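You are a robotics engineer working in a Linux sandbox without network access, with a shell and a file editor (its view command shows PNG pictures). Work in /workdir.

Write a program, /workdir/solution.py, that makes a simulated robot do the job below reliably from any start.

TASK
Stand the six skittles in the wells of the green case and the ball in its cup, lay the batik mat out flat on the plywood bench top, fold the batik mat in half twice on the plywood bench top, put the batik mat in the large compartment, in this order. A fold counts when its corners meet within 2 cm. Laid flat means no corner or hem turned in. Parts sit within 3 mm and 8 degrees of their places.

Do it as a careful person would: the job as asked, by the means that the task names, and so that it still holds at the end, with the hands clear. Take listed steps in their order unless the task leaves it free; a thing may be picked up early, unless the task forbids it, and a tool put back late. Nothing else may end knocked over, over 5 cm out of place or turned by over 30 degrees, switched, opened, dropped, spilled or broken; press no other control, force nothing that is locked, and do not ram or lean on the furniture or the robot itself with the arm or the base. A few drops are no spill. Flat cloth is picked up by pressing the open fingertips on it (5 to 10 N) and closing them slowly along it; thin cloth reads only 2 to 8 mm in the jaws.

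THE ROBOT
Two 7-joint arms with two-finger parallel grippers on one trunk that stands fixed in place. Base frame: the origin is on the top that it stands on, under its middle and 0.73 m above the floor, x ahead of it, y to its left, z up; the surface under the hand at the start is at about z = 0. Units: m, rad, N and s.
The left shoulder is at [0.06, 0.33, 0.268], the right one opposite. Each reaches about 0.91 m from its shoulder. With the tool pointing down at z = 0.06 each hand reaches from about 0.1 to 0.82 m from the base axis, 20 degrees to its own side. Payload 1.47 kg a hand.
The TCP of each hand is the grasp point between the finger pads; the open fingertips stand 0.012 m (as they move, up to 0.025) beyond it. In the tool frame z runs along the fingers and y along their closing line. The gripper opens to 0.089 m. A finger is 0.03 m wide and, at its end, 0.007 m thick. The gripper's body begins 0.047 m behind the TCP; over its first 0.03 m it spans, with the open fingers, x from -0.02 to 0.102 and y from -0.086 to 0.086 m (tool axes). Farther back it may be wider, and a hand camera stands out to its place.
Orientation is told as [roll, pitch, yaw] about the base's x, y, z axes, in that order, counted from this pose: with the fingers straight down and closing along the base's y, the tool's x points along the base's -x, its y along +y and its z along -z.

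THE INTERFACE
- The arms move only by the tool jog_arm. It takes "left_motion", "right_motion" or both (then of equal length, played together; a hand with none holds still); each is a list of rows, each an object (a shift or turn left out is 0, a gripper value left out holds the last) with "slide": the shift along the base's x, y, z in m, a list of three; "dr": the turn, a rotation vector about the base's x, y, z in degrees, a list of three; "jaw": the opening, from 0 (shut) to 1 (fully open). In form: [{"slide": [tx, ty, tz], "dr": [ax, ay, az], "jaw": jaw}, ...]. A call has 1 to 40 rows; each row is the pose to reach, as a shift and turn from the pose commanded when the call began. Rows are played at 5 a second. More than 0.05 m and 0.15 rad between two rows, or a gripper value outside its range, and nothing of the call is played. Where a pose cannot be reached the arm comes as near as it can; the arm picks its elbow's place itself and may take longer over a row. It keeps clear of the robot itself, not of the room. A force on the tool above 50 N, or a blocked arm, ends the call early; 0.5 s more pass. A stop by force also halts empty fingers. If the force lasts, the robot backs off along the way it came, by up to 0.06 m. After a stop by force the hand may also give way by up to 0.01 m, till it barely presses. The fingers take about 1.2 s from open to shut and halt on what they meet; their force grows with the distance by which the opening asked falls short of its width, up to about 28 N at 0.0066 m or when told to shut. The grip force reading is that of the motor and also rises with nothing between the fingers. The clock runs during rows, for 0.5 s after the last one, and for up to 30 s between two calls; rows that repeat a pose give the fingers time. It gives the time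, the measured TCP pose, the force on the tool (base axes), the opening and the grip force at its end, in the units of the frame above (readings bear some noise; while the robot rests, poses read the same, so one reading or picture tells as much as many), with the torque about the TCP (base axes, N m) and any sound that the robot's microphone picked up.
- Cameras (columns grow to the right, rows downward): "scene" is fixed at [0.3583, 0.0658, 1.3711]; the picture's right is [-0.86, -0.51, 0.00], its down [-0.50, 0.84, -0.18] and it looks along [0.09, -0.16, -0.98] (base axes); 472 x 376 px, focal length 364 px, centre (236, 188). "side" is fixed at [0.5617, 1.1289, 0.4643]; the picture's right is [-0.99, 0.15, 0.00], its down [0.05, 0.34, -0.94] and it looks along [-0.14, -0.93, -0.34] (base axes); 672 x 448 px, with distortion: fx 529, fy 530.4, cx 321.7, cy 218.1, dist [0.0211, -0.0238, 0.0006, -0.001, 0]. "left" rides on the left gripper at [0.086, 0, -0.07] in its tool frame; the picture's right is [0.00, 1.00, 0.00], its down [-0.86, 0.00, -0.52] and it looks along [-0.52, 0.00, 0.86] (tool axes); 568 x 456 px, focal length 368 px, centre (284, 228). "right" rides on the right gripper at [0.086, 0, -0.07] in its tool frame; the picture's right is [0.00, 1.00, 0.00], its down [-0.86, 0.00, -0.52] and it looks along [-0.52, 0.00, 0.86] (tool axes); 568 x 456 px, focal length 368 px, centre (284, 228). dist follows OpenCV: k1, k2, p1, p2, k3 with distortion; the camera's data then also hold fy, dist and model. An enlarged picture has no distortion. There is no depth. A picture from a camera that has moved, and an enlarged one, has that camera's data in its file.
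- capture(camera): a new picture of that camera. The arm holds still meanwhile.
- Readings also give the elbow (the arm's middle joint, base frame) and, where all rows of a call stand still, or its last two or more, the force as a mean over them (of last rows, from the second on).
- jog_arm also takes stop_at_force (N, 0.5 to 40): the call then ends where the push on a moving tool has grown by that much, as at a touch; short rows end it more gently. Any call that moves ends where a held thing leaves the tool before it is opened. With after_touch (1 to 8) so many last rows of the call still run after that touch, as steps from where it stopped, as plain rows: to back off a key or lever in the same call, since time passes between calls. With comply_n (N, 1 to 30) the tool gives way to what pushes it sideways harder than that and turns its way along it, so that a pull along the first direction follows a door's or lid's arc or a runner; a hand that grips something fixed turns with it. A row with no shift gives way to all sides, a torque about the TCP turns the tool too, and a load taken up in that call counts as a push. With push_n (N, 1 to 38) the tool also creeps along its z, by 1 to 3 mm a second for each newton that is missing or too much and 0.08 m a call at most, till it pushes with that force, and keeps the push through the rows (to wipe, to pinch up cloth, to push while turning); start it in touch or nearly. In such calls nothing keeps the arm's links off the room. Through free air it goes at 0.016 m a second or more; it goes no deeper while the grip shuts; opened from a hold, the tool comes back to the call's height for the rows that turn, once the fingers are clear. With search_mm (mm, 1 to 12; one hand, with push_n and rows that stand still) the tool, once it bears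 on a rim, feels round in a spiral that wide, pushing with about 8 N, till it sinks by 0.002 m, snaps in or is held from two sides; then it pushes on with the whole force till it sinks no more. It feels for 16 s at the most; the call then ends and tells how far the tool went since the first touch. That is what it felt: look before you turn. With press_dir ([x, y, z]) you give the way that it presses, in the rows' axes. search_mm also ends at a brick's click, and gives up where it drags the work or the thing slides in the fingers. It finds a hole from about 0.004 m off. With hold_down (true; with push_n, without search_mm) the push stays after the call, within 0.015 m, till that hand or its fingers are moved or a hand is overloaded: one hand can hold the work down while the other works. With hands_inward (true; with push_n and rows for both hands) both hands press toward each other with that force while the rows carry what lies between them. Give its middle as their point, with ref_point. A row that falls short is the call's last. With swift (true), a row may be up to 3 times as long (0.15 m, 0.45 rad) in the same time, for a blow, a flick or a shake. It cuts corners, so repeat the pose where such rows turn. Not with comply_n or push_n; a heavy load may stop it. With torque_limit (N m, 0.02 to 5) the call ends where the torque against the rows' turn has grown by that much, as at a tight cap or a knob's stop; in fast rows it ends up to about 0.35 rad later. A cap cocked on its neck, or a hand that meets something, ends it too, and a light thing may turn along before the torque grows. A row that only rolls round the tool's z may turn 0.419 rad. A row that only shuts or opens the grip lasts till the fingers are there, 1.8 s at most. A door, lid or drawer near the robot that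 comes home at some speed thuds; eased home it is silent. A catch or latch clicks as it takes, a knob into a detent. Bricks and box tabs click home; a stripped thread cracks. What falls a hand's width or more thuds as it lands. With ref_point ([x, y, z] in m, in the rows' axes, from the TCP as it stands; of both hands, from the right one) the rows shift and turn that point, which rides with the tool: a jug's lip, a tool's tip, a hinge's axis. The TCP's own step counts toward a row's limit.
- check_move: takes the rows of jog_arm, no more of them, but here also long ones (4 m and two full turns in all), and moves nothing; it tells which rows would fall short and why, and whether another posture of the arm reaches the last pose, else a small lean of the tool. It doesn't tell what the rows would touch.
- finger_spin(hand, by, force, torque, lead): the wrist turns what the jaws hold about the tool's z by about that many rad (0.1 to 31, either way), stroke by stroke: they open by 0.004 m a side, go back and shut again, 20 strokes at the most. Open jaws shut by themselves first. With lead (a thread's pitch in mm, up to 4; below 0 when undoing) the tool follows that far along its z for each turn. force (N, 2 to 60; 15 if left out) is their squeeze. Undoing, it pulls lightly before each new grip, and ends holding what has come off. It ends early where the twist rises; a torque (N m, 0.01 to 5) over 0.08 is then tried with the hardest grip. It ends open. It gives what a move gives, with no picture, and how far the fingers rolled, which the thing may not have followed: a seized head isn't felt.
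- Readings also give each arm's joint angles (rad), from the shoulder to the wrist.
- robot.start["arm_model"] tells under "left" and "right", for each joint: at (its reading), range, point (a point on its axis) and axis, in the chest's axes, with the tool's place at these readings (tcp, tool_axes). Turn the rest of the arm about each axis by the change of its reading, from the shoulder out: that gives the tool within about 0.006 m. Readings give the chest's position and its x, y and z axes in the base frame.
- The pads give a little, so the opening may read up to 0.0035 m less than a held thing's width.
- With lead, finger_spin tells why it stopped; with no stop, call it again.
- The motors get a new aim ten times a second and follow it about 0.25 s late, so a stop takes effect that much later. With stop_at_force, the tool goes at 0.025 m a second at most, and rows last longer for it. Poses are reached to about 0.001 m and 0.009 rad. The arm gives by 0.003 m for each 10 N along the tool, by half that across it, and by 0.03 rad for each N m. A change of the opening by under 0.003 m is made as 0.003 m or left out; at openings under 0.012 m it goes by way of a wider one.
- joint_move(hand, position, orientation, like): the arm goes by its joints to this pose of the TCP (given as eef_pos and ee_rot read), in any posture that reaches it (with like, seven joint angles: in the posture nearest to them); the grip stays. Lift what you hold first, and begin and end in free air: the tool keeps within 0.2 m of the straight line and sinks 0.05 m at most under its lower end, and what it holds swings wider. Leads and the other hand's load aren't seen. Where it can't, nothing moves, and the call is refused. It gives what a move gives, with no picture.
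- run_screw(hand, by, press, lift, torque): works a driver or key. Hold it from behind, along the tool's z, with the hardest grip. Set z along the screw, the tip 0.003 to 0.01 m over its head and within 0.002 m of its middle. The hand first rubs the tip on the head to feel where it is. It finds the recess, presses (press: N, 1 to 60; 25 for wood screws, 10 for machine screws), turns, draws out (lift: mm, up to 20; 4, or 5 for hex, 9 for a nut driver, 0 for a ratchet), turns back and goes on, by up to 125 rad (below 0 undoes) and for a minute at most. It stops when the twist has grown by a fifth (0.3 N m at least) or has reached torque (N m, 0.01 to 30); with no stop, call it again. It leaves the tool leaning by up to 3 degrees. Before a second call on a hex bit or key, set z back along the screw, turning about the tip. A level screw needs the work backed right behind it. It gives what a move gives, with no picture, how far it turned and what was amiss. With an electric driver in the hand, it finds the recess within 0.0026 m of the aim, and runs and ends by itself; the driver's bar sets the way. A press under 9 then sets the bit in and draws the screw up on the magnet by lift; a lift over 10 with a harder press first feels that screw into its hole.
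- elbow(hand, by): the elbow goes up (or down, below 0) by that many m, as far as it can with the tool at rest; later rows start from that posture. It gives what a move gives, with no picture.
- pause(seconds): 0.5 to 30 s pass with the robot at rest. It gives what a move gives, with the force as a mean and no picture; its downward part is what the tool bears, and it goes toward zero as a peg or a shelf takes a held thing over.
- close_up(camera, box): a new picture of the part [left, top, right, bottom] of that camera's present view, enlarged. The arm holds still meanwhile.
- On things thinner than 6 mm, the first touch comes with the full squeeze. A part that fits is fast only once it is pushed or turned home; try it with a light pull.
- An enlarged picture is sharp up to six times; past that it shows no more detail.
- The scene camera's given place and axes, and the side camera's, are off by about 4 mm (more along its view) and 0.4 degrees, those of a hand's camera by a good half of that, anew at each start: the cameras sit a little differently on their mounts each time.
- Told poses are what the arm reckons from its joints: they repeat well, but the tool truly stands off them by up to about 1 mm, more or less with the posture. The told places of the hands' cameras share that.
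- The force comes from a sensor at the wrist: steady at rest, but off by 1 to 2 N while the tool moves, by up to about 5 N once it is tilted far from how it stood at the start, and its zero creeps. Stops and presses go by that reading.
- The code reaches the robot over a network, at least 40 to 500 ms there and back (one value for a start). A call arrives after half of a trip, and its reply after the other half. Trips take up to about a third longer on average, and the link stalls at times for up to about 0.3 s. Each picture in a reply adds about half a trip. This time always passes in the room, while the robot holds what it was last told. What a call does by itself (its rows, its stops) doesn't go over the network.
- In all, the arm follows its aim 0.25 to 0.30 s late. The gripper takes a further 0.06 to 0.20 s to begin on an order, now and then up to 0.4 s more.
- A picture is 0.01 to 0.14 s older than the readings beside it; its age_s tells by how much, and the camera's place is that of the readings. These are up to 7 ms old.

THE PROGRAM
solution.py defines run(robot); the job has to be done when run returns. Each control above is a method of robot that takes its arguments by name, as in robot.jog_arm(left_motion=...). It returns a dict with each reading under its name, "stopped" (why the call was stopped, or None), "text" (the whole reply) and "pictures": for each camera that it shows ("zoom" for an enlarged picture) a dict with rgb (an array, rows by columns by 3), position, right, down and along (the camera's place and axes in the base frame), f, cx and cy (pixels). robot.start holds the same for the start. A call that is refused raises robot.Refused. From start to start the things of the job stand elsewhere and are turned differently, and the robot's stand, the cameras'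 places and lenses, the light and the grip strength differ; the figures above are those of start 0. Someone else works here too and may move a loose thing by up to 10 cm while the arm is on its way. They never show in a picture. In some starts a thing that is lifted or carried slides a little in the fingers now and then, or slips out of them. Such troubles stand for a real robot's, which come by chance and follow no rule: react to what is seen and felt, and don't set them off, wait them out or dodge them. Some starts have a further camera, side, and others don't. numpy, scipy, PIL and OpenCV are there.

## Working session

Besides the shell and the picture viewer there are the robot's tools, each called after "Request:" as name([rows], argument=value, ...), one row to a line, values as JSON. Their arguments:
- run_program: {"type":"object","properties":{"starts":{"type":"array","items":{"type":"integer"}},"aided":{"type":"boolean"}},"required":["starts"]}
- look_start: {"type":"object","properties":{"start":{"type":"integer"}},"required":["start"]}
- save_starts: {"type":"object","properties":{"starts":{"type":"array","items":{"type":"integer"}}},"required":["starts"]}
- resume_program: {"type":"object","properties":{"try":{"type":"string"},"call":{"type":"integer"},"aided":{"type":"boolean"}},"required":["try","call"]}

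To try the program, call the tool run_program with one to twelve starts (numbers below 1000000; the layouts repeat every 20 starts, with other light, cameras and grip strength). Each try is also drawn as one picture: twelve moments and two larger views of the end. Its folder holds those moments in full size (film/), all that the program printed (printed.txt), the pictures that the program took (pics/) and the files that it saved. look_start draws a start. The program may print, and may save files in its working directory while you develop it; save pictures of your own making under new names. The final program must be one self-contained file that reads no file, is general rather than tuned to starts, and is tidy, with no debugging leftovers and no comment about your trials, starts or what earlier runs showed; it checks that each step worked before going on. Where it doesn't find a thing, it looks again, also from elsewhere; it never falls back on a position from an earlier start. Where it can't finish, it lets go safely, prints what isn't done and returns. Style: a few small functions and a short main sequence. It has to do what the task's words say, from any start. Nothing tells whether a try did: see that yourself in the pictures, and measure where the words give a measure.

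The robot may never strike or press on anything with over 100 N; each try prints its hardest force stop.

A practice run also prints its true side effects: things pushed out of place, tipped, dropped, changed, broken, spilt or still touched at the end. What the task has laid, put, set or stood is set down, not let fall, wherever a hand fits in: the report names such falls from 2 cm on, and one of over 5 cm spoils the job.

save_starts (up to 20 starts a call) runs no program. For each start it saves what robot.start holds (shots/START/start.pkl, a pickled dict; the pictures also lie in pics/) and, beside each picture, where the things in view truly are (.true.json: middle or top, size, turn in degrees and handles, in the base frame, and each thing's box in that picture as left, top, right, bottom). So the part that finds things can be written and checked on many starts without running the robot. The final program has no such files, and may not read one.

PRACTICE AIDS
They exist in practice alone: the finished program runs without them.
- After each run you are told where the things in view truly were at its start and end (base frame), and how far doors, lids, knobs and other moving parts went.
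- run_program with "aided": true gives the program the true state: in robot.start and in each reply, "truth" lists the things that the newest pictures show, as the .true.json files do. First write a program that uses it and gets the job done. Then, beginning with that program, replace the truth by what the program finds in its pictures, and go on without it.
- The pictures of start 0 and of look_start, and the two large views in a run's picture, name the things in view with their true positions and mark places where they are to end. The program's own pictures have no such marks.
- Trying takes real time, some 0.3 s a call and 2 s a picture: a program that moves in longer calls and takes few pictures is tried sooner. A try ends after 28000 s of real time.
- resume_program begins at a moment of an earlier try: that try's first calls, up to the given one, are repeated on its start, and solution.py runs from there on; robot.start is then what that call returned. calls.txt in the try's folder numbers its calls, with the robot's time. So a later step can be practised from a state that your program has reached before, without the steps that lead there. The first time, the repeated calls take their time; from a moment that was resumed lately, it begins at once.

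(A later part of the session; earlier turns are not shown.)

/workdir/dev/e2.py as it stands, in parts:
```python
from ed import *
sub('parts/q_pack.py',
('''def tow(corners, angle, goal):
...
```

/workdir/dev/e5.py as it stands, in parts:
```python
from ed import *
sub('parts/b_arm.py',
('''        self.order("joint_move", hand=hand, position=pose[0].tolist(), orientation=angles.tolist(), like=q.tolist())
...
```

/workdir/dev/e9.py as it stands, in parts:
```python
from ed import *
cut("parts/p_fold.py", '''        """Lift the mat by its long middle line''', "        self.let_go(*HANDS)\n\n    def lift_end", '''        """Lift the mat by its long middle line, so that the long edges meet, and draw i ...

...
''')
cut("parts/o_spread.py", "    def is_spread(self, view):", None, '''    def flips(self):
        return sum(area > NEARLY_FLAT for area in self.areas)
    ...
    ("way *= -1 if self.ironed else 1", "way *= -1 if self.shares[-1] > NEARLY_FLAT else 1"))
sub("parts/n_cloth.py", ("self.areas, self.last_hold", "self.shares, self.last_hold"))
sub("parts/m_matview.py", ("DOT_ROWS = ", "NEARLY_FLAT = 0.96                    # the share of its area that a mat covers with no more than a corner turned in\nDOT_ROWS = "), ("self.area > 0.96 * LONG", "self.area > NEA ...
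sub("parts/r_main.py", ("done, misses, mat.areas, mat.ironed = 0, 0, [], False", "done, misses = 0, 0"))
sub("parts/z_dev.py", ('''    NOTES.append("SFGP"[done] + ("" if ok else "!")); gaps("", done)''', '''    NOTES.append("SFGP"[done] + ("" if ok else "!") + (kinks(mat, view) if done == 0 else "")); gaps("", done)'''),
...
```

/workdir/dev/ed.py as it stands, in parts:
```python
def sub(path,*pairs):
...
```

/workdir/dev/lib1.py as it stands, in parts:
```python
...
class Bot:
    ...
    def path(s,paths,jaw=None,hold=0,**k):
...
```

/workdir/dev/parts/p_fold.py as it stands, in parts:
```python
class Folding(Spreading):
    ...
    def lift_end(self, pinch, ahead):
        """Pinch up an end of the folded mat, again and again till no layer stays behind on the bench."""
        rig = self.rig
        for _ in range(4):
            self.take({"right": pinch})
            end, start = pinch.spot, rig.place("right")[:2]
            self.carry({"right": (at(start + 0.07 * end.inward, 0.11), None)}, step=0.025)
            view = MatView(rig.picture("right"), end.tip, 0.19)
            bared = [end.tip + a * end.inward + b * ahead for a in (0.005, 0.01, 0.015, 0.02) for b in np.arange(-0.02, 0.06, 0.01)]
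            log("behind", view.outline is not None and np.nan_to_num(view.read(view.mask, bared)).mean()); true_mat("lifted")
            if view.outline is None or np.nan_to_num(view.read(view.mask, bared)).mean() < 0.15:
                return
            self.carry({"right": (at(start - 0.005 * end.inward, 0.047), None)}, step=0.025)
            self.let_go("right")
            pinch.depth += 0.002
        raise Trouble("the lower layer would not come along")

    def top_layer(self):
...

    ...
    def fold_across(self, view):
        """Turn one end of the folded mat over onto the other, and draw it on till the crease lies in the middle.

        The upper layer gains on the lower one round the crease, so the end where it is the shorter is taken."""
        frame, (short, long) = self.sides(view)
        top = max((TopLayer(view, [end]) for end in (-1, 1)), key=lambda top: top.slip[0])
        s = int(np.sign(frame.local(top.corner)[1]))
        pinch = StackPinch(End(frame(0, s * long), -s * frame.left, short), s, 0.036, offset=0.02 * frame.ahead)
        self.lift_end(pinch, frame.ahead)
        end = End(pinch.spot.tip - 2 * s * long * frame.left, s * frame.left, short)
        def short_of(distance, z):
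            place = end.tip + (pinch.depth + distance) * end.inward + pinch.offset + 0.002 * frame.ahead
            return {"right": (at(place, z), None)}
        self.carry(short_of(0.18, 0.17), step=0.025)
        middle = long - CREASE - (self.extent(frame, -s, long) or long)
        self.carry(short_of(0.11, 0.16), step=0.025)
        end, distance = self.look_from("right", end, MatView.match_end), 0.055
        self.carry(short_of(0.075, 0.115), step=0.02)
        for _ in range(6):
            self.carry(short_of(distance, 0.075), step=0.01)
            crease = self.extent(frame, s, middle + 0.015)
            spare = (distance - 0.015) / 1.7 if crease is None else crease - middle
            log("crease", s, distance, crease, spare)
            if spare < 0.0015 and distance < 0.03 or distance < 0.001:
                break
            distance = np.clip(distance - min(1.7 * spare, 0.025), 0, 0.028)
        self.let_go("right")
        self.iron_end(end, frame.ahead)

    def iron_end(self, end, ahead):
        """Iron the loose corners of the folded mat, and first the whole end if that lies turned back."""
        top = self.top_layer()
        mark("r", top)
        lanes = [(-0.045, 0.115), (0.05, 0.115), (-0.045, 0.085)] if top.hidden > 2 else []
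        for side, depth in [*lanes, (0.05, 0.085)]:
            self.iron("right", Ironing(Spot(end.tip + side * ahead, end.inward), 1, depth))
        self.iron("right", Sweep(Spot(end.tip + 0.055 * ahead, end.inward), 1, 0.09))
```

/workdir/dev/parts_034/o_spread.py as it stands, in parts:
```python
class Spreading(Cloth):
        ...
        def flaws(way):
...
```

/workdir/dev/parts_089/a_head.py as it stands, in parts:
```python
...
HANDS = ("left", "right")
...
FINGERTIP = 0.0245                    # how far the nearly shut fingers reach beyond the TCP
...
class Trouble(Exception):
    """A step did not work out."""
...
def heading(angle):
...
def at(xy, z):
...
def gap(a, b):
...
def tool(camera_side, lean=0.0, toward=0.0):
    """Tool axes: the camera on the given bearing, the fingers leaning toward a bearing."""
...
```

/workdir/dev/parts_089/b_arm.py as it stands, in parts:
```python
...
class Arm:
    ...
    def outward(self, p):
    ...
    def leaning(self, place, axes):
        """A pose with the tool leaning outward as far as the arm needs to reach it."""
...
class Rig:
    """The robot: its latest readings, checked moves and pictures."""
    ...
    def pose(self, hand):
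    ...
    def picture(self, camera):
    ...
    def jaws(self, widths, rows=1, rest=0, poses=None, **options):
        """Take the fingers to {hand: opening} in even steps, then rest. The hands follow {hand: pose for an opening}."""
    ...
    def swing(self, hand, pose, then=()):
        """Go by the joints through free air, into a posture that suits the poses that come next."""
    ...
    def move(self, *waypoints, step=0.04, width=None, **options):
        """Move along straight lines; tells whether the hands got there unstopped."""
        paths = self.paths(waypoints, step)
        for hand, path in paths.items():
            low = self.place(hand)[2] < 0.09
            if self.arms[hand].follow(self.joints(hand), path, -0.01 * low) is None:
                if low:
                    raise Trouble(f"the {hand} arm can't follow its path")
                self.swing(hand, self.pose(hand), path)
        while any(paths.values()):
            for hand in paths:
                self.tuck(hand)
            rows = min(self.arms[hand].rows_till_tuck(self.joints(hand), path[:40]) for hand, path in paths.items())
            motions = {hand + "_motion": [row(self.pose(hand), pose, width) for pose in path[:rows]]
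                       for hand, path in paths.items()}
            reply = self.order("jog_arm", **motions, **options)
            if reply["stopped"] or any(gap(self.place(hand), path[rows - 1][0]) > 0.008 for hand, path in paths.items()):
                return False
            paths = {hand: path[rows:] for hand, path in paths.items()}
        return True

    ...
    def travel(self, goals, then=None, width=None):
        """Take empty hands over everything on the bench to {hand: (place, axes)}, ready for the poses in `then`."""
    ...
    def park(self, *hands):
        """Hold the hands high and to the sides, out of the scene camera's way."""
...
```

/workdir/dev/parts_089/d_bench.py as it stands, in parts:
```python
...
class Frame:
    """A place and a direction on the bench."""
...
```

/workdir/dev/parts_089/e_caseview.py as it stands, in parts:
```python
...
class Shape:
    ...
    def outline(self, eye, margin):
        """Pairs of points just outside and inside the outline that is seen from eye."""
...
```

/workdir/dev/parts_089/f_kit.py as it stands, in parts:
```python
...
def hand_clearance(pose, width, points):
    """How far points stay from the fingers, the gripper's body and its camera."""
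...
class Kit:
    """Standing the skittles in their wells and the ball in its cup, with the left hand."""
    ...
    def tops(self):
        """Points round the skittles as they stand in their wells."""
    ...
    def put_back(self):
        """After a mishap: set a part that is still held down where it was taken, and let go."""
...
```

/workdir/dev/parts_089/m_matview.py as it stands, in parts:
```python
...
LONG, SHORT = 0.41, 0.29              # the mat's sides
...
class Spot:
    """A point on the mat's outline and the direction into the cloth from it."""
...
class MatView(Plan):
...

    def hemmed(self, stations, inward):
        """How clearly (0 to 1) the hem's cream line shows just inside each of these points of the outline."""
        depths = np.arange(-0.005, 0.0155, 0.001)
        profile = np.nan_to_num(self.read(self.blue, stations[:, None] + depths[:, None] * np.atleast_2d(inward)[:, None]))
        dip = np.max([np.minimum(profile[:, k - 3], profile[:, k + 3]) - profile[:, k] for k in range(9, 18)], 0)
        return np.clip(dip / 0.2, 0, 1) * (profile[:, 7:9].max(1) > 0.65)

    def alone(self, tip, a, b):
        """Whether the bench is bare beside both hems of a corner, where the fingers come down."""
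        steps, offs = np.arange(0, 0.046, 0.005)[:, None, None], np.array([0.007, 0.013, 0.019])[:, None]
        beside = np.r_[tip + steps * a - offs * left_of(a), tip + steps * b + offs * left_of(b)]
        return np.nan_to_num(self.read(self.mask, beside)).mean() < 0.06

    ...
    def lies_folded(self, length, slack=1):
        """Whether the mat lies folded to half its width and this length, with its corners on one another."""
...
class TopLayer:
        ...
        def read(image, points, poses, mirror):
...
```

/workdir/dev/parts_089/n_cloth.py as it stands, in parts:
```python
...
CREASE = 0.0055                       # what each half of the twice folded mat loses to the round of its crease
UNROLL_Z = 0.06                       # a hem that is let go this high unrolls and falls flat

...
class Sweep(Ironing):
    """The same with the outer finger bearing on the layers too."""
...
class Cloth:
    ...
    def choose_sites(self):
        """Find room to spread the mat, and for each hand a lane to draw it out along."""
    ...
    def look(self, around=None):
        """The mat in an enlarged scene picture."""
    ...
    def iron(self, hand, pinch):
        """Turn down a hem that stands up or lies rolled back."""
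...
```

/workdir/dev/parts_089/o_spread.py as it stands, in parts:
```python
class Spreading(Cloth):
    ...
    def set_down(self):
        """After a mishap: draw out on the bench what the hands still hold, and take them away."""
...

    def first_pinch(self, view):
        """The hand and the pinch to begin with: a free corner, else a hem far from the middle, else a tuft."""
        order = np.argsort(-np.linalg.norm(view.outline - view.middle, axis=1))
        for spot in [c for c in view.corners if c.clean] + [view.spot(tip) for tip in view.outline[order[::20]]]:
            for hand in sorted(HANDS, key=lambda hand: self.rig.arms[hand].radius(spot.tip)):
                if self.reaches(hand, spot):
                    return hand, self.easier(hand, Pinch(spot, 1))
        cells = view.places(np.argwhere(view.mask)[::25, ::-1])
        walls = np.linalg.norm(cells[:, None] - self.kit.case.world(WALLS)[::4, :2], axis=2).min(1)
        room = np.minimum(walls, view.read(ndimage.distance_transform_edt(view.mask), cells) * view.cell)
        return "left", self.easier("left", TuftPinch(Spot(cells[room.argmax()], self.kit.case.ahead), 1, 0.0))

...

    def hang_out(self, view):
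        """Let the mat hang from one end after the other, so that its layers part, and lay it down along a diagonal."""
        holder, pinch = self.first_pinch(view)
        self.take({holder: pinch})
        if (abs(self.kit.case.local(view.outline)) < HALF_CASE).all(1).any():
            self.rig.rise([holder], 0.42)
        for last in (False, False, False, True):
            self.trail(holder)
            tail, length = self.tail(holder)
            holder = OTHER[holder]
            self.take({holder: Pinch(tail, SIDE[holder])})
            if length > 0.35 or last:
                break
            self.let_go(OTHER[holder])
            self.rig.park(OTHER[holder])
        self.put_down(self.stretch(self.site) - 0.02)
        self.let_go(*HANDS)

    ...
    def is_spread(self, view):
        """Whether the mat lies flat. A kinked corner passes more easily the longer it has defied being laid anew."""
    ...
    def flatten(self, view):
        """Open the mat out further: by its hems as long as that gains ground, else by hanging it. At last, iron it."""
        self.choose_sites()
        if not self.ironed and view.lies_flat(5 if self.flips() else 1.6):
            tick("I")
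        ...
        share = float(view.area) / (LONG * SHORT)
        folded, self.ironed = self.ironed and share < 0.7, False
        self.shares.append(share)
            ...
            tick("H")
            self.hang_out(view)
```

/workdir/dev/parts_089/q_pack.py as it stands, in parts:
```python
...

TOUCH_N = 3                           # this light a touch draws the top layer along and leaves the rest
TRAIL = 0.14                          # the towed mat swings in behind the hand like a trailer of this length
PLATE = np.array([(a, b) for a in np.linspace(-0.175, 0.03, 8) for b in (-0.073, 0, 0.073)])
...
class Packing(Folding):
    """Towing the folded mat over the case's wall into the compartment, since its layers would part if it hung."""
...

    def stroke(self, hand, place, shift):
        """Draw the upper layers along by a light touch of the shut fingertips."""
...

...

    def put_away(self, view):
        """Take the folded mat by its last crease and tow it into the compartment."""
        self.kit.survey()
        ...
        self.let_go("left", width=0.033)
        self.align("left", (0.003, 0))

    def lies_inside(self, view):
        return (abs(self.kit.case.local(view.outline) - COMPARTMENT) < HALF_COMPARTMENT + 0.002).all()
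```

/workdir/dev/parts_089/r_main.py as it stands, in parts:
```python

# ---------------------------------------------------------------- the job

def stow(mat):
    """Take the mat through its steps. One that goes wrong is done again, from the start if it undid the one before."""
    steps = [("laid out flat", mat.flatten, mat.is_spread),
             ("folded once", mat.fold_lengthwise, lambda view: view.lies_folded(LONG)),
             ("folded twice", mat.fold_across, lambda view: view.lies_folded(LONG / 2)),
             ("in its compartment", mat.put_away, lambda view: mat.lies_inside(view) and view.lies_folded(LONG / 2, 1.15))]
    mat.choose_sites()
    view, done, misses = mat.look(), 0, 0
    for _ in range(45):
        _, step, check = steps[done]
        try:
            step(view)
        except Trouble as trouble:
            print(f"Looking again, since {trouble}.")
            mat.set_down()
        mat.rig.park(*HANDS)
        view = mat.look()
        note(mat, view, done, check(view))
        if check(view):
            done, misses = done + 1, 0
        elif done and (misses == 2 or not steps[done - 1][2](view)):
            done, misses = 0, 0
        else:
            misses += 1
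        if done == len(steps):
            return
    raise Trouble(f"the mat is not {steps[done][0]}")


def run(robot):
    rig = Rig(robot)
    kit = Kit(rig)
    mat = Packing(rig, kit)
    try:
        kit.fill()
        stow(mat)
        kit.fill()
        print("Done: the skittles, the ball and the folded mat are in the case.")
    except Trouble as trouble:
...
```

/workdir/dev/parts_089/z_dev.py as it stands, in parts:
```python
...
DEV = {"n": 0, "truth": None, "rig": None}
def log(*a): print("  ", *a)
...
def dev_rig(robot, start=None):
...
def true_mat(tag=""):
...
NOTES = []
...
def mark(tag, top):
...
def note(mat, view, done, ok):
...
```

```bash
cd /workdir; grep 'calibrated\|survey' runs/089_start154/log.txt | cut -c1-110 | sed -n '2,3p;10,20p'; grep -h calibrated runs/089*/log.txt | sed 's/.*\] \[/[/' | tr '\n' ' '; python3 dev/t33.py 089 154 159 160 2>&1 | tail -3; grep -n 'HALF_COMPARTMENT =\|COMPARTMENT,' dev/parts/e_caseview.py
```

```text
   calibrated [0.658 0.127] 76.81148115512087 [ 2.28   1.041 -0.444] [17.504  1.254 -0.19 ]
   survey [0.658 0.127] 76.97240063047596 0.8392096 [[-0.0907, 0.0057], [-0.0854, 0.0965], [-0.0221, 0.0106], 
   survey [0.657 0.127] 76.86783538927007 0.87196344 [[-0.1054, -0.1241], [-0.0698, -0.0817], [-0.0344, -0.123
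   survey [0.657 0.127] 76.86722130815865 0.8726783 [[-0.1054, -0.1241], [-0.0698, -0.0817], [-0.0344, -0.1239
   survey [0.657 0.127] 76.89932710846809 0.8950151 [[-0.1054, -0.1239], [-0.0698, -0.0816], [-0.0344, -0.1239
   survey [0.658 0.126] 76.90194307847673 0.91248405 [[-0.1053, -0.1239], [-0.0697, -0.0816], [-0.0345, -0.123
   survey [0.658 0.126] 76.89258834460375 0.9140773 [[-0.1054, -0.1242], [-0.0697, -0.0816], [-0.0344, -0.1239
[ 1.759 -4.11   0.754] [ 5.658  2.955 -0.649] [17.504  1.254 -0.19 ] [ 3.053 -3.906  1.1  ] [ 9.285  7.948 -2.601] [ 6.395  1.367 -0.591] [ 2.777 -0.136  0.027] [ 4.648 11.492 -4.796] [-5.828  2.879 -0.767] [-7.417  0.017 -0.003] [ 4.005  0.98  -0.311] [ 0.347 -6.531  1.593] 8:HALF_CASE, HALF_COMPARTMENT, DIVIDER = np.array([0.1335, 0.1485]), np.array([0.13, 0.097]), -0.0517
```

View /workdir/dev/m1.png

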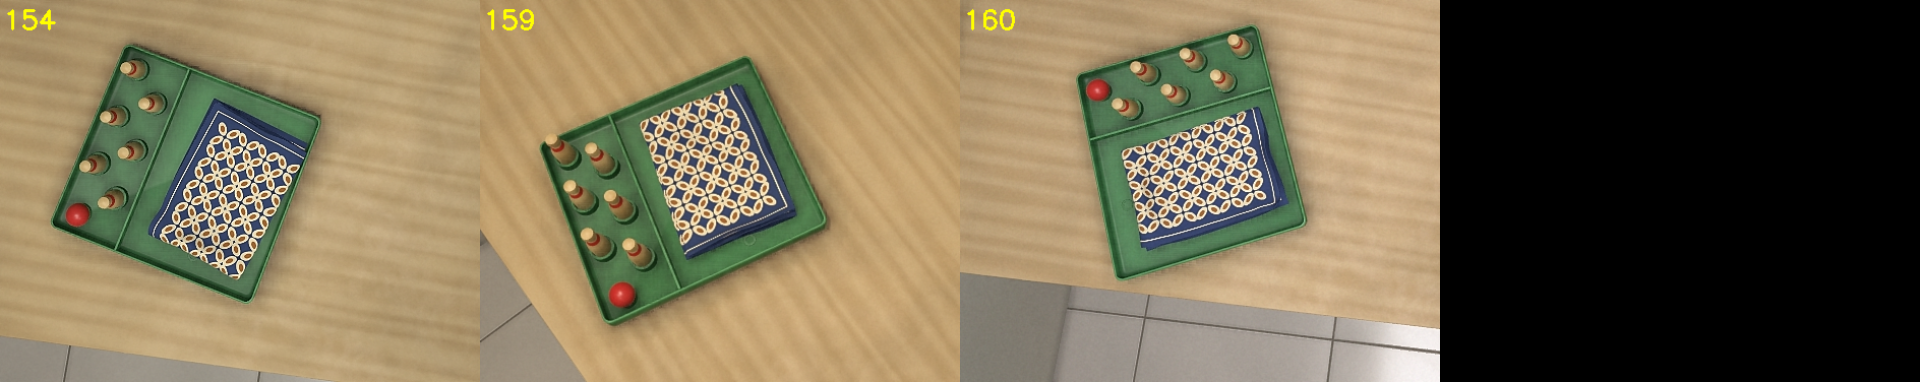

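```bash
cd /workdir/dev; cat > /tmp/e1.py <<'E'
import sys; sys.path.insert(0,'.')
from ed import *
P='parts/'
q=open(P+'q_pack.py').read()
a=q.index('    def stroke(self'); b=q.index('    def put_away')
q=q[:a]+q[b:]
q=q.replace('TOUCH_N = 3                           # this light a touch draws the top layer along and leaves the rest\n','')
q=q.replace('self.align("left", (0.003, 0))','self.align("left", (0.003, 0), 0.004)').replace('HALF_COMPARTMENT + 0.002','HALF_COMPARTMENT + 0.005')
open(P+'q_pack.py','w').write(q)
sub(P+'n_cloth.py',('UNROLL_Z = 0.06 ','TOUCH_N = 3                           # this light a touch draws the top layer along and leaves the rest\nUNROLL_Z = 0.06 '))
sub(P+'p_fold.py',
('''        self.iron_end(end, frame.ahead)
''','''        self.iron_end(end, frame.ahead)
        self.align("right", (0.003, 0.003), 0.009)
'''),
('''            bared = [end.tip + a * end.inward + b * ahead for a in (0.005, 0.01, 0.015, 0.02) for b in np.arange(-0.02, 0.06, 0.01)]
            log("behind", view.outline is not None and np.nan_to_num(view.read(view.mask, bared)).mean()); true_mat("lifted")
            if view.outline is None or np.nan_to_num(view.read(view.mask, bared)).mean() < 0.15:
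                return
''','''            left_behind = [end.tip + a * end.inward + b * ahead for a in (0.005, 0.012, 0.02) for b in np.arange(-0.02, 0.06, 0.01)]
            sagging = [end.tip + a * end.inward + b * ahead for a in (0.075, 0.08, 0.085) for b in (0.06, 0.065, 0.07)]
            log("behind", view.covers(left_behind), view.covers(sagging))
            true_mat("lifted")
            if view.covers(left_behind) < 0.15 and view.covers(sagging) < 0.35:
                return
'''),
('''        self.iron("right", Sweep(Spot(end.tip + 0.055 * ahead, end.inward), 1, 0.09))
''','''        self.iron("right", Sweep(Spot(end.tip + 0.055 * ahead, end.inward), 1, 0.09))

    def stroke(self, hand, place, shift):
        """Draw the upper layers along by a light touch of the shut fingertips."""
        rig, arm = self.rig, self.rig.arms[hand]
        poses = [arm.leaning(at(place, 0.1), tool(arm.outward(place) + side)) for side in (0, -0.8, 0.8, -1.6, 1.6)]
        poses = [(at(place, 0.003) - FINGERTIP * axes[:, 2], axes) for _, axes in poses]
        place, axes = max(poses, key=lambda pose: min(hand_clearance(pose, 0, self.kit.tops()), 0.025))
        rig.travel({hand: (at(place, 0.06), axes)}, {hand: [(place, axes)]}, 0.0)
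        rig.move({hand: (place, axes)}, stop_at_force=2)
        rig.jaws({hand: 0.0}, rest=4, push_n=TOUCH_N, hold_down=True)
        rig.move({hand: (rig.place(hand) + at(shift, 0), None)}, step=0.003, push_n=TOUCH_N)
        rig.move({hand: (at(rig.place(hand), 0.06), None)})

    def align(self, hand, aim, least):
        """Stroke the top layer toward the slip that is aimed at, as long as it takes more than the least stroke."""
        for _ in range(3):
            top = self.top_layer()
            mark("a", top)
            error = top.slip - aim
            shift = np.clip(error, -0.003, 0.003) - error
            if top.hidden > 6 or not least < np.hypot(*shift) < 0.045:
                return
            self.stroke(hand, top.corner + (0.055, 0.04) @ top.axes, shift @ top.axes)
'''))
sub(P+'m_matview.py',
('''    def hemmed(self''','''    def covers(self, places):
        """The share of these places that the mat covers."""
        return 0.0 if self.outline is None else np.nan_to_num(self.read(self.mask, places)).mean()

    def hemmed(self'''),
('''        return np.nan_to_num(self.read(self.mask, beside)).mean() < 0.06''','''        return self.covers(beside) < 0.06'''))
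sub(P+'o_spread.py',
('''    def first_pinch(self, view):
        """The hand and the pinch to begin with: a free corner, else a hem far from the middle, else a tuft."""
        order = np.argsort(-np.linalg.norm(view.outline - view.middle, axis=1))
        for spot in [c for c in view.corners if c.clean] + [view.spot(tip) for tip in view.outline[order[::20]]]:
''','''    def clear(self):
        """Let go of the mat safely and park the hands."""
        for _ in range(3):
            with contextlib.suppress(Trouble):
                self.set_down()
                return self.rig.park(*HANDS)
        raise Trouble("the hands are held up")

    def first_pinch(self, view, folded):
        """The hand and the pinch to begin with: a free corner, else a hem far from the middle, else a tuft.

        A folded mat is always taken by a tuft, which leaves its lower layers free to fall open."""
        order = np.argsort(-np.linalg.norm(view.outline - view.middle, axis=1))
        spots = [c for c in view.corners if c.clean] + [view.spot(tip) for tip in view.outline[order[::20]]]
        for spot in [] if folded else spots:
'''),
('def hang_out(self, view):','def hang_out(self, view, folded):'),
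('self.first_pinch(view)','self.first_pinch(view, folded)'),
('self.hang_out(view)','self.hang_out(view, folded)'))
open(P+'r_main.py','w').write('''

# ---------------------------------------------------------------- the job

def attempt(mat, step, view):
    """Do one step, and look at its outcome with the hands out of the way."""
    try:
        step(view)
    except Trouble as trouble:
        print(f"Looking again, since {trouble}.")
    mat.clear()
    return mat.look()


def stow(mat):
    """Take the mat through its steps. One that goes wrong is done again, from the start if it undid the one before."""
    steps = [("laid out flat", mat.flatten, mat.is_spread),
             ("folded once", mat.fold_lengthwise, lambda view: view.lies_folded(LONG)),
             ("folded twice", mat.fold_across, lambda view: view.lies_folded(LONG / 2)),
             ("in its compartment", mat.put_away, lambda view: mat.lies_inside(view) and view.lies_folded(LONG / 2, 1.15))]
    mat.choose_sites()
    view, done, misses = mat.look(), 0, 0
    for _ in range(45):
        _, step, check = steps[done]
        view = attempt(mat, step, view)
        note(mat, view, done, check(view))
        if check(view):
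            done, misses = done + 1, 0
        elif done and (misses == 2 or not steps[done - 1][2](view)):
            done, misses = 0, 0
        else:
            misses += 1
        if done == len(steps):
            return
    raise Trouble(f"the mat is not {steps[done][0]}")


def run(robot):
    rig = Rig(robot)
    kit = Kit(rig)
    mat = Packing(rig, kit)
    jobs = {"standing the skittles and the ball in their places": kit.fill,
            "folding the mat and putting it away": lambda: stow(mat),
            "the last check of the case": kit.fill}
    try:
        for name, job in list(jobs.items()):
            job()
            del jobs[name]
        print("Done: the skittles, the ball and the folded mat are in the case.")
    except Trouble as trouble:
        print(f"Not done, since {trouble}: {'; '.join(jobs)}.")
        with contextlib.suppress(Trouble):
            kit.put_back()
        with contextlib.suppress(Trouble):
            mat.clear()
''')
E
python3 /tmp/e1.py; cd ..; cat > dev/main_x33.py <<'E'
def setup(robot):
    rig = dev_rig(robot); kit = Kit(rig); rig.park(*HANDS); rig.picture("scene")
    t = [t for t in DEV["truth"] if "case" in t["name"]][0]
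    kit.case = Frame(t["centre"][:2], heading(np.radians(t["yaw"])))
    mat = Packing(rig, kit); mat.choose_sites(); DEV["limit"] = 330 + rig.now["clock"]
    return rig, mat
def work(robot):
    rig, mat = setup(robot)
    mat.align("right", (0.003, 0.003), 0.009)
    view = mat.look(); note(mat, view, 2, view.lies_folded(LONG / 2)); mat.ironed = True
    for k in range(12):
        view = attempt(mat, mat.flatten, view); ok = mat.is_spread(view); note(mat, view, 0, ok); NOTES.append(f"a{view.area / LONG / SHORT:.2f}@{rig.now['clock']:.0f}")
        if ok: break
    return " ".join(NOTES)
E
dev/mk.sh dev/main_x33.py
```

```text
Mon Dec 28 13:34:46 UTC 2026
```

Request:
resume_program(try="089_start158", call=321, aided=true)

```text
start 158: the program ran to its end; ended at 790 s after 66 calls; force stops 0; side effects: game mat is still touched; picture: runs/091_start158/film.png
truly, at the start (base frame, m): green game case middle [0.695, 0.176, 0.012], turned 118.0 degrees; red ball middle [0.601, 0.245, 0.02], turned 118.0 degrees; wooden skittle middle [0.733, 0.094, 0.041], turned 118.0 degrees; wooden skittle middle [0.696, 0.152, 0.041], turned 118.0 degrees; wooden skittle middle [0.669, 0.215, 0.041], turned 118.0 degrees; wooden skittle middle [0.651, 0.057, 0.041], turned 118.0 degrees; wooden skittle middle [0.623, 0.119, 0.041], turned 118.0 degrees; wooden skittle middle [0.587, 0.177, 0.041], turned 118.0 degrees; batik mat middle [0.365, 0.183, 0.025], its own corners [[0.421, 0.109, 0.001], [0.265, 0.172, 0.001], [0.332, 0.139, 0.013], [0.448, 0.226, 0.008]], 18% lying open; plywood bench top top [0.546, -0.058, 0.0], turned -180.0 degrees; large compartment top [0.652, 0.153, 0.004], turned 118.0 degrees
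truly, at the end (base frame, m): green game case middle [0.695, 0.176, 0.012], turned 118.0 degrees; red ball middle [0.749, 0.326, 0.024], turned 107.0 degrees; wooden skittle middle [0.852, 0.141, 0.041], turned 118.0 degrees; wooden skittle middle [0.798, 0.152, 0.041], turned 119.0 degrees; wooden skittle middle [0.766, 0.213, 0.041], turned 118.0 degrees; wooden skittle middle [0.732, 0.276, 0.041], turned 118.0 degrees; wooden skittle middle [0.786, 0.265, 0.041], turned 118.0 degrees; wooden skittle middle [0.819, 0.203, 0.041], turned 119.0 degrees; batik mat middle [0.37, 0.012, 0.008], its own corners [[0.457, 0.125, 0.002], [0.422, 0.081, 0.007], [0.388, 0.107, 0.014], [0.456, 0.113, 0.002]], 29% lying open; plywood bench top top [0.546, -0.058, 0.0], turned -180.0 degrees; large compartment top [0.652, 0.153, 0.004], turned 118.0 degrees
[a0:6,30=30/30] [a0:7,29=30/29] [a0:6,29=30/30] G!30/30 H S! a0.26@744 p0.13 Trouble('the hands are held up')
```

```bash
cd /workdir; sed 's/ c[0-9.-]* s[0-9.-]*//g' runs/091_start158/log.txt | grep -v '^   MAT\|^    area' | cut -c1-190 | sed -n '4,19p;44,120p'
```

```text
   site [0.38 0.  ] 5.0 margin 0.06
   site [ 0.39 -0.05] 5.0 margin 0.06
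#3 pic {'camera': 'scene'}
#4 pic {'camera': 'scene', 'box': [150, 164, 286, 272]}
   top 0 [ 6. 30.]
   MARK a 0 [ 6. 30.] [[-4, -14, 3], [5, -29, 7], [2, 0, 10], [7, -10, 1]]
#5 t667.7 joint R [0.375 0.054 0.19 ] r[   0    0 -129] F[0.1, -0.3, 0.1] o88.8
#6 t669.5 jog_a R [0.375 0.054 0.06 ] r[   0    0 -129] F[0.0, -0.1, -0.2] o0.0
#7 t672.2 jog_a R [0.374 0.054 0.028] r[   0    0 -129] F[-0.3, -0.4, 0.7] o0.0 stopped in row 1 (right hand): the force on the tool changed by as much as was asked; the commanded pose now l
#8 t674.2 jog_a R [0.375 0.055 0.028] r[   0    0 -129] F[-1.0, -0.7, 3.0] o0.0
#9 t676.8 jog_a R [0.395 0.065 0.028] r[   0    0 -129] F[-0.9, -0.9, 3.2] o0.0
#10 t678.3 jog_a R [0.396 0.065 0.059] r[   0    0 -129] F[-0.2, 0.0, -0.1] o0.0
#11 t680.2 jog_a R [0.395 0.064 0.19 ] r[   0    0 -129] F[0.5, 0.0, -0.3] o0.0
#12 t683.1 joint R [ 0.5  -0.35  0.64] r[   0   63 -180] F[-0.7, 0.0, -0.4] o0.0
#13 pic {'camera': 'scene'}
#14 pic {'camera': 'scene', 'box': [148, 159, 284, 268]}
   top 16 [ 2. 22.]
   MARK end [[22, -99, 3], [5, -91, 7], [35, -91, 10], [24, -88, 1]]
#33 pic {'camera': 'scene'}
   site [ 0.41 -0.08] 25.0 margin 0.033932775259017944
   site [0.38 0.  ] 5.0 margin 0.06
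   site [ 0.39 -0.05] 5.0 margin 0.06
#34 t725.4 joint L [ 0.518 -0.06   0.19 ] r[  0   0 118] F[-0.4, 0.2, 0.1] o40.5
#35 t727.6 jog_a L [ 0.485 -0.004  0.17 ] r[  0   0 118] F[-0.1, 0.1, -0.2] o40.5
#36 pic {'camera': 'left'}
   take left [ 0.485 -0.003] -> [ 0.485 -0.003] 118 0.0 False
#37 t729.8 jog_a L [ 0.485 -0.005  0.134] r[  0   0 118] F[0.1, 0.4, -0.2] o40.5 left hand out of reach, approached as far as the arm can: row 2 (row 2: the arm would meet the other arm; sho
Looking again, since a move ended early (it fell short).
#38 t731.4 jog_a L [ 0.485 -0.005  0.134] r[  0   0 118] F[0.1, 0.4, -0.3] o50.5
#39 t732.8 jog_a L [ 0.484 -0.004  0.19 ] r[  0   0 118] F[-0.1, 0.5, -0.5] o50.5
#40 t735.1 jog_a L [ 0.517 -0.061  0.191] r[  0   0 118] F[-0.1, 0.3, -0.3] o50.5
#41 t738.8 joint L [0.38 0.48 0.48] r[  0  63 180] F[0.2, 0.2, -0.4] o50.5
#42 t740.6 jog_a R [0.437 0.082 0.19 ] r[   0    0 -131] F[0.2, 0.3, -0.4] o0.0
#43 t743.6 joint R [ 0.5  -0.35  0.64] r[  0  63 180] F[-1.1, 0.1, 0.1] o0.0
#44 pic {'camera': 'scene'}
#45 pic {'camera': 'scene', 'box': [147, 151, 281, 258]}
   step0 sides [154 200] area 0.263 flaws [2 1 4 5] 8 true [[61, 102, 3], [78, 93, 7], [48, 95, 10], [58, 91, 1]] gaps [11 14 16 20 21 30]
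   call 45
#46 pic {'camera': 'scene'}
   site [ 0.41 -0.08] 25.0 margin 0.034354012459516525
   site [0.38 0.  ] 5.0 margin 0.06
   site [ 0.39 -0.05] 5.0 margin 0.06
   best 2.026 2624
#47 t748.8 jog_a L [0.38  0.479 0.48 ] r[  0  63 180] F[0.3, 0.5, -0.6] o40.5 R [ 0.5  -0.35  0.64] r[  0  63 180] F[-0.6, 0.1, -0.1] o40.0
#48 t752.2 joint L [0.411 0.126 0.19 ] r[   0    0 -161] F[0.1, 0.9, -0.3] o40.5
#49 t755.7 joint R [ 0.576 -0.035  0.19 ] r[  0   0 106] F[0.0, 0.0, -0.2] o40.0
#50 t757.4 jog_a L [0.412 0.126 0.17 ] r[   0    0 -161] F[0.3, 0.2, -0.9] o40.5 R [0.512 0.027 0.171] r[  0   0 106] F[0.0, -0.4, -0.1] o40.0
#51 pic {'camera': 'left'}
   take left [0.408 0.136] -> [0.409 0.133] -71 0.6 True
#52 pic {'camera': 'right'}
   take right [0.523 0.03 ] -> [0.522 0.03 ] -164 1.0 True
#53 t761.2 jog_a L [0.411 0.124 0.058] r[   0    0 -161] F[0.3, 0.5, -0.3] o40.5 R [0.512 0.028 0.057] r[  0   0 106] F[-0.4, 0.1, 0.3] o40.0
#54 t763.3 jog_a L [0.412 0.124 0.031] r[   0    0 -161] F[0.1, 0.6, -0.2] o40.5 R [0.511 0.027 0.03 ] r[  0   0 106] F[0.2, -0.3, 0.0] o40.0
#55 t765.8 jog_a L [0.414 0.122 0.027] r[   0    0 -161] F[-1.3, -1.0, 7.5] o38.3 R [0.513 0.028 0.028] r[  0   0 106] F[-2.1, -1.0, 7.9] o40.8
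#56 t769.8 jog_a L [0.417 0.12  0.033] r[   1    1 -161] F[0.3, -0.7, 3.9] o3.5 R [0.513 0.03  0.03 ] r[  0  -1 106] F[-0.4, 0.6, 1.7] o3.5 stopped in row 8 (right hand): the held thing left
#57 t776.2 jog_a L [0.418 0.12  0.031] r[   1    1 -161] F[2.0, -0.5, 7.0] o3.2 R [0.514 0.03  0.029] r[ -1   0 106] F[-1.1, -0.3, 6.9] o1.9
#58 t777.6 jog_a L [0.416 0.122 0.042] r[   0   -1 -161] F[0.3, -0.1, -0.6] o3.2 R [0.513 0.029 0.043] r[  0   0 106] F[-0.1, 0.1, -0.4] o1.9
#59 t780.6 jog_a L [0.338 0.093 0.051] r[   0    0 -156] F[2.6, -3.7, -0.3] o4.3 R [ 0.396 -0.021  0.049] r[ 1  0 33] F[-2.4, 4.3, -0.3] o1.9
#60 t782.1 elbow R [ 0.396 -0.022  0.049] r[ 0  0 33] F[-2.5, 4.5, -0.4] o1.9
#61 t783.9 jog_a L [0.331 0.09  0.051] r[   1    0 -155] F[4.6, -7.8, 0.0] o2.7 R [ 0.385 -0.026  0.049] r[ 0  0 25] F[-4.6, 8.0, -0.8] o1.9
#62 t785.7 jog_a R [ 0.386 -0.03   0.05 ] r[ 1  0 25] F[-3.2, 5.9, -0.2] o1.9 stopped in row 1 (right hand): the force on the tool changed by as much as was asked; the commanded pose now lie
   span 0.1264117874250657
#63 t789.6 jog_a L [0.333 0.087 0.054] r[   3    1 -156] F[-4.2, 8.9, 2.1] o38.3 R [ 0.386 -0.033  0.049] r[ 1  0 25] F[3.3, -8.1, -2.8] o37.3
Looking again, since the right arm can't follow its path.
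Traceback (most recent call last):
  File "solution.py", line 1947, in main
    try: note = work(robot)
                ~~~~^^^^^^^
  File "solution.py", line 2002, in work
    view = attempt(mat, mat.flatten, view); ok = mat.is_spread(view); note(mat, view, 0, ok); NOTES.append(f"a{view.area / LONG / SHORT:.2f}@{rig.now['clock']:.0f}")
  File "solution.py", line 1854, in attempt
    mat.clear()
    ~~~~~~~~~^^
  File "solution.py", line 1502, in clear
    raise Trouble("the hands are held up")
<run_path>.Trouble: the hands are held up
```

```bash
cd /workdir/dev; cat > /tmp/e2.py <<'E'
import sys; sys.path.insert(0,'.')
from ed import *
P='parts/'
f=open(P+'p_fold.py').read()
a=f.index('\n    def stroke(self'); blk=f[a:]; f=f[:a].replace('        self.align("right", (0.003, 0.003), 0.009)\n','')
open(P+'p_fold.py','w').write(f)
blk='''    def stroke(self, place, shift):
        """Draw the upper layers along by a light touch of the shut fingertips."""
        rig, arm = self.rig, self.rig.arms["left"]
        poses = [arm.leaning(at(place, 0.1), tool(arm.outward(place) + side)) for side in (0, -0.8, 0.8, -1.6, 1.6)]
        poses = [(at(place, 0.003) - FINGERTIP * axes[:, 2], axes) for _, axes in poses]
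        place, axes = max(poses, key=lambda pose: min(hand_clearance(pose, 0, self.kit.tops()), 0.025))
        rig.travel({"left": (at(place, 0.06), axes)}, {"left": [(place, axes)]}, 0.0)
        rig.move({"left": (place, axes)}, stop_at_force=2)
        rig.jaws({"left": 0.0}, rest=4, push_n=TOUCH_N, hold_down=True)
        rig.move({"left": (rig.place("left") + at(shift, 0), None)}, step=0.003, push_n=TOUCH_N)
        rig.move({"left": (at(rig.place("left"), 0.06), None)})

    def align(self):
        """Stroke the top layer, which towing shifts, till its corner lies on those below again."""
        for _ in range(3):
            top = self.top_layer()
            mark("a", top)
            error = top.slip - (0.003, 0)
            shift = np.clip(error, -0.003, 0.003) - error
            if top.hidden > 6 or not 0.004 < np.hypot(*shift) < 0.045:
                return
            self.stroke(top.corner + (0.055, 0.04) @ top.axes, shift @ top.axes)

'''
sub(P+'q_pack.py',('    def put_away',blk+'    def put_away'),('self.align("left", (0.003, 0), 0.004)','self.align()'),
 ('TRAIL = 0.14 ','TOUCH_N = 3                           # this light a touch draws the top layer along and leaves the rest\nTRAIL = 0.14 '))
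sub(P+'n_cloth.py',('TOUCH_N = 3                           # this light a touch draws the top layer along and leaves the rest\n',''))
sub(P+'b_arm.py',('''                if low:
                    raise Trouble(f"the {hand} arm can't follow its path")
                self.swing(hand, self.pose(hand), path)
''','''                if not low:
                    self.swing(hand, self.pose(hand), path)
                elif any(gap(place[:2], self.place(hand)[:2]) > 0.002 for place, _ in path):
                    raise Trouble(f"the {hand} arm can't follow its path")
'''))
sub(P+'o_spread.py',('folded, self.ironed = self.ironed and share < 0.7, False','folded, self.ironed = share < 0.7 and (self.ironed or view.flaws()[1] < 0.012), False'))
E
python3 /tmp/e2.py; cd ..; sed -i '/mat.align/d; s/; note(mat, view, 2, view.lies_folded(LONG \/ 2))//' dev/main_x33.py; dev/mk.sh dev/main_x33.py
```

```text
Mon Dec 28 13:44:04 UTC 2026
```

Request:
resume_program(try="089_start158", call=321, aided=true)

```text
start 158: the program ran to its end; ended at 996 s after 148 calls; force stops 1, the hardest at 50 N; side effects: game mat is still touched; picture: runs/092_start158/film.png
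truly, at the start (base frame, m): green game case middle [0.695, 0.176, 0.012], turned 118.0 degrees; red ball middle [0.601, 0.245, 0.02], turned 118.0 degrees; wooden skittle middle [0.733, 0.094, 0.041], turned 118.0 degrees; wooden skittle middle [0.696, 0.152, 0.041], turned 118.0 degrees; wooden skittle middle [0.669, 0.215, 0.041], turned 118.0 degrees; wooden skittle middle [0.651, 0.057, 0.041], turned 118.0 degrees; wooden skittle middle [0.623, 0.119, 0.041], turned 118.0 degrees; wooden skittle middle [0.587, 0.177, 0.041], turned 118.0 degrees; batik mat middle [0.365, 0.183, 0.025], its own corners [[0.421, 0.109, 0.001], [0.265, 0.172, 0.001], [0.332, 0.139, 0.013], [0.448, 0.226, 0.008]], 18% lying open; plywood bench top top [0.546, -0.058, 0.0], turned -180.0 degrees; large compartment top [0.652, 0.153, 0.004], turned 118.0 degrees
truly, at the end (base frame, m): green game case middle [0.695, 0.176, 0.012], turned 118.0 degrees; red ball middle [0.749, 0.326, 0.024], turned 107.0 degrees; wooden skittle middle [0.852, 0.141, 0.041], turned 118.0 degrees; wooden skittle middle [0.798, 0.152, 0.041], turned 119.0 degrees; wooden skittle middle [0.766, 0.213, 0.041], turned 118.0 degrees; wooden skittle middle [0.732, 0.276, 0.041], turned 118.0 degrees; wooden skittle middle [0.786, 0.265, 0.041], turned 118.0 degrees; wooden skittle middle [0.819, 0.203, 0.041], turned 119.0 degrees; batik mat middle [0.41, -0.077, 0.217], its own corners [[0.525, -0.003, 0.013], [0.525, -0.045, 0.409], [0.286, -0.126, 0.404], [0.295, -0.136, 0.027]], 6% lying open; plywood bench top top [0.546, -0.058, 0.0], turned -180.0 degrees; large compartment top [0.652, 0.153, 0.004], turned 118.0 degrees
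H S! a0.20@732 p0.19 S! a0.22@784 S! a0.22@818 H S! a0.59@951 s1:0.20>0.20 KeyError('dev time limit')
```

```bash
cd /workdir; sed 's/ c[0-9.-]* s[0-9.-]*//g' runs/092_start158/log.txt | grep -v '^   MAT\|^    area\|site \| pic ' | cut -c1-175 | sed -n '1,24p'; echo ...; grep -n 'stopped\|Looking\|tail\|step0\|span' runs/092_start158/log.txt | sed 's/ c[0-9.-]* s[0-9.-]*//g' | cut -c1-260
```

```text
#6 t668.7 joint L [0.376 0.028 0.189] r[  0   0 118] F[-0.3, 0.4, -0.6] o40.5
#7 t670.0 jog_a L [0.377 0.029 0.17 ] r[  0   0 118] F[-0.1, 0.3, -0.4] o40.5
   take left [0.377 0.028] -> [0.377 0.028] 118 0.0 False
#9 t672.6 jog_a L [0.377 0.028 0.059] r[  0   0 118] F[0.0, 0.4, 0.0] o40.5
#10 t674.8 jog_a L [0.376 0.028 0.029] r[  0   0 118] F[0.1, 0.5, -0.4] o40.5
#11 t677.0 jog_a L [0.378 0.027 0.027] r[  0   0 118] F[-1.2, 1.9, 7.5] o40.8
#12 t686.6 jog_a L [0.379 0.026 0.03 ] r[  0   0 118] F[0.3, -0.6, 7.2] o7.3
#13 t688.0 jog_a L [0.376 0.028 0.042] r[  0   0 118] F[-0.2, 0.3, -0.6] o4.9
#14 t689.5 jog_a L [0.376 0.028 0.16 ] r[  0   0 118] F[0.0, 0.2, -0.6] o4.9
#15 t696.5 jog_a L [0.36  0.239 0.1  ] r[   0    0 -175] F[0.3, 0.4, -0.6] o4.1
   tail [0.352 0.118] 0.0 False 0.12145719410557738
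#17 t699.9 joint R [0.346 0.042 0.19 ] r[  0   0 178] F[-0.2, 0.1, -0.4] o88.8
#18 t701.4 elbow R [0.346 0.042 0.19 ] r[  0   0 178] F[0.3, -0.1, 0.1] o88.8
#19 t703.1 jog_a R [0.354 0.129 0.172] r[ -1   0 178] F[-1.4, -7.1, 4.2] o40.0
   take right [0.352 0.118] -> [0.355 0.111] 92 0.0 False
#21 t705.3 jog_a R [0.356 0.127 0.146] r[ -2   0 179] F[-0.4, -1.4, 0.9] o43.2 stopped in row 3 (right hand): the force on the tool passed its limit at 50 N (the readings are 
Looking again, since a move ended early (stopped in row 3 (right hand): the force on the tool passed its limit at 50 N (the readings are from after the stop); the commanded po
#22 t706.7 jog_a R [0.356 0.126 0.145] r[ -1   0 179] F[-0.4, -2.8, -1.3] o49.7
#23 t708.2 jog_a R [0.357 0.126 0.191] r[ -1   0 179] F[-0.1, -0.3, -0.2] o50.0
#24 t709.8 jog_a R [0.356 0.046 0.19 ] r[ -1   0 179] F[0.2, 0.1, -0.5] o50.0
#25 t712.6 joint R [ 0.5  -0.35  0.64] r[   0   63 -180] F[-0.7, -0.2, -0.6] o50.0
#26 t714.0 jog_a L [0.356 0.243 0.159] r[   1   -1 -175] F[0.1, 0.4, -0.5] o4.1
#27 t722.0 jog_a L [0.36  0.239 0.1  ] r[   0    0 -175] F[-0.1, 0.5, -0.4] o2.7
#28 t724.6 jog_a L [0.36  0.239 0.06 ] r[   0    0 -175] F[0.1, 0.2, 0.2] o2.7
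...
28:   tail [0.352 0.118] 0.0 False 0.12145719410557738
34:#21 t705.3 jog_a R [0.356 0.127 0.146] r[ -2   0 179] F[-0.4, -1.4, 0.9] o43.2 stopped in row 3 (right hand): the force on the tool passed its limit at 50 N (the readings are from after the stop); the commanded pose is now the measured one
35:Looking again, since a move ended early (stopped in row 3 (right hand): the force on the tool passed its limit at 50 N (the readings are from after the stop); the commanded pose is now the measured one).
50:   MAT step0 [[0.28, 0.256, 0.001], [0.292, 0.271, 0.001], [0.301, 0.303, 0.001], [0.308, 0.134, 0.002]] open 0.21 top 0.052 {}
51:   step0 sides [138 200] area 0.200 flaws [37 49 14  1] 35 true [[19, 97, 1], [38, 94, 1], [70, 101, 1], [-75, 14, 2]] gaps [ 19  33  51 125 138 169]
74:#47 t770.6 jog_a R [ 0.41 -0.08  0.05] r[   0    0 -155] F[-1.1, 1.9, -0.3] o3.2 stopped in row 1 (right hand): the force on the tool changed by as much as was asked; the commanded pose now lies on the row's line, as far along as the tool got
75:   span 0.18828608551881895
85:   MAT step0 [[0.369, 0.122, 0.001], [0.387, 0.121, 0.001], [0.429, 0.109, 0.004], [0.281, 0.04, 0.001]] open 0.23 top 0.058 {}
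86:   step0 sides [153 210] area 0.217 flaws [55 43 18 16] 40 true [[26, 104, 1], [43, 100, 1], [82, 80, 4], [-77, 41, 1]] gaps [ 18  44  61 120 133 163]
104:Looking again, since a move ended early (it fell short).
117:   MAT step0 [[0.369, 0.122, 0.001], [0.387, 0.121, 0.001], [0.429, 0.109, 0.004], [0.281, 0.04, 0.001]] open 0.23 top 0.058 {}
118:   step0 sides [153 210] area 0.217 flaws [55 43 18 16] 40 true [[26, 104, 1], [43, 100, 1], [82, 80, 4], [-77, 42, 1]] gaps [ 18  44  61 120 133 163]
140:   tail [ 0.377 -0.012] 1.0 True 0.2792429869736861
161:   tail [ 0.358 -0.203] 1.0 True 0.4418724125565301
178:   span 0.4787249941250195
192:   MAT step0 [[0.193, 0.096, 0.01], [0.543, -0.114, 0.001], [0.398, -0.359, 0.014], [0.411, 0.01, 0.013]] open 0.61 top 0.022 {}
193:   step0 sides [176 457] area 0.594 flaws [ 6  3 87 91] 69 true [[-78, 263, 10], [159, -70, 1], [-72, -236, 14], [88, 97, 13]] gaps [182 234 285 369 408 499]
221:#145 t995.7 jog_a L [ 0.501 -0.038  0.419] r[   0    0 -155] F[-1.9, -0.3, -0.7] o2.7 R [ 0.318 -0.123  0.42 ] r[   0    0 -155] F[1.8, 0.7, -0.6] o2.4 stopped in row 1 (left hand): the force on the tool changed by as much as was asked; the commanded pose 
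222:   span 0.20187080026591264
240:    tick(f"{'L' if long else 's'}{way}:{gap(pair[0].tip, pair[1].tip):.2f}>{span:.2f}")
```

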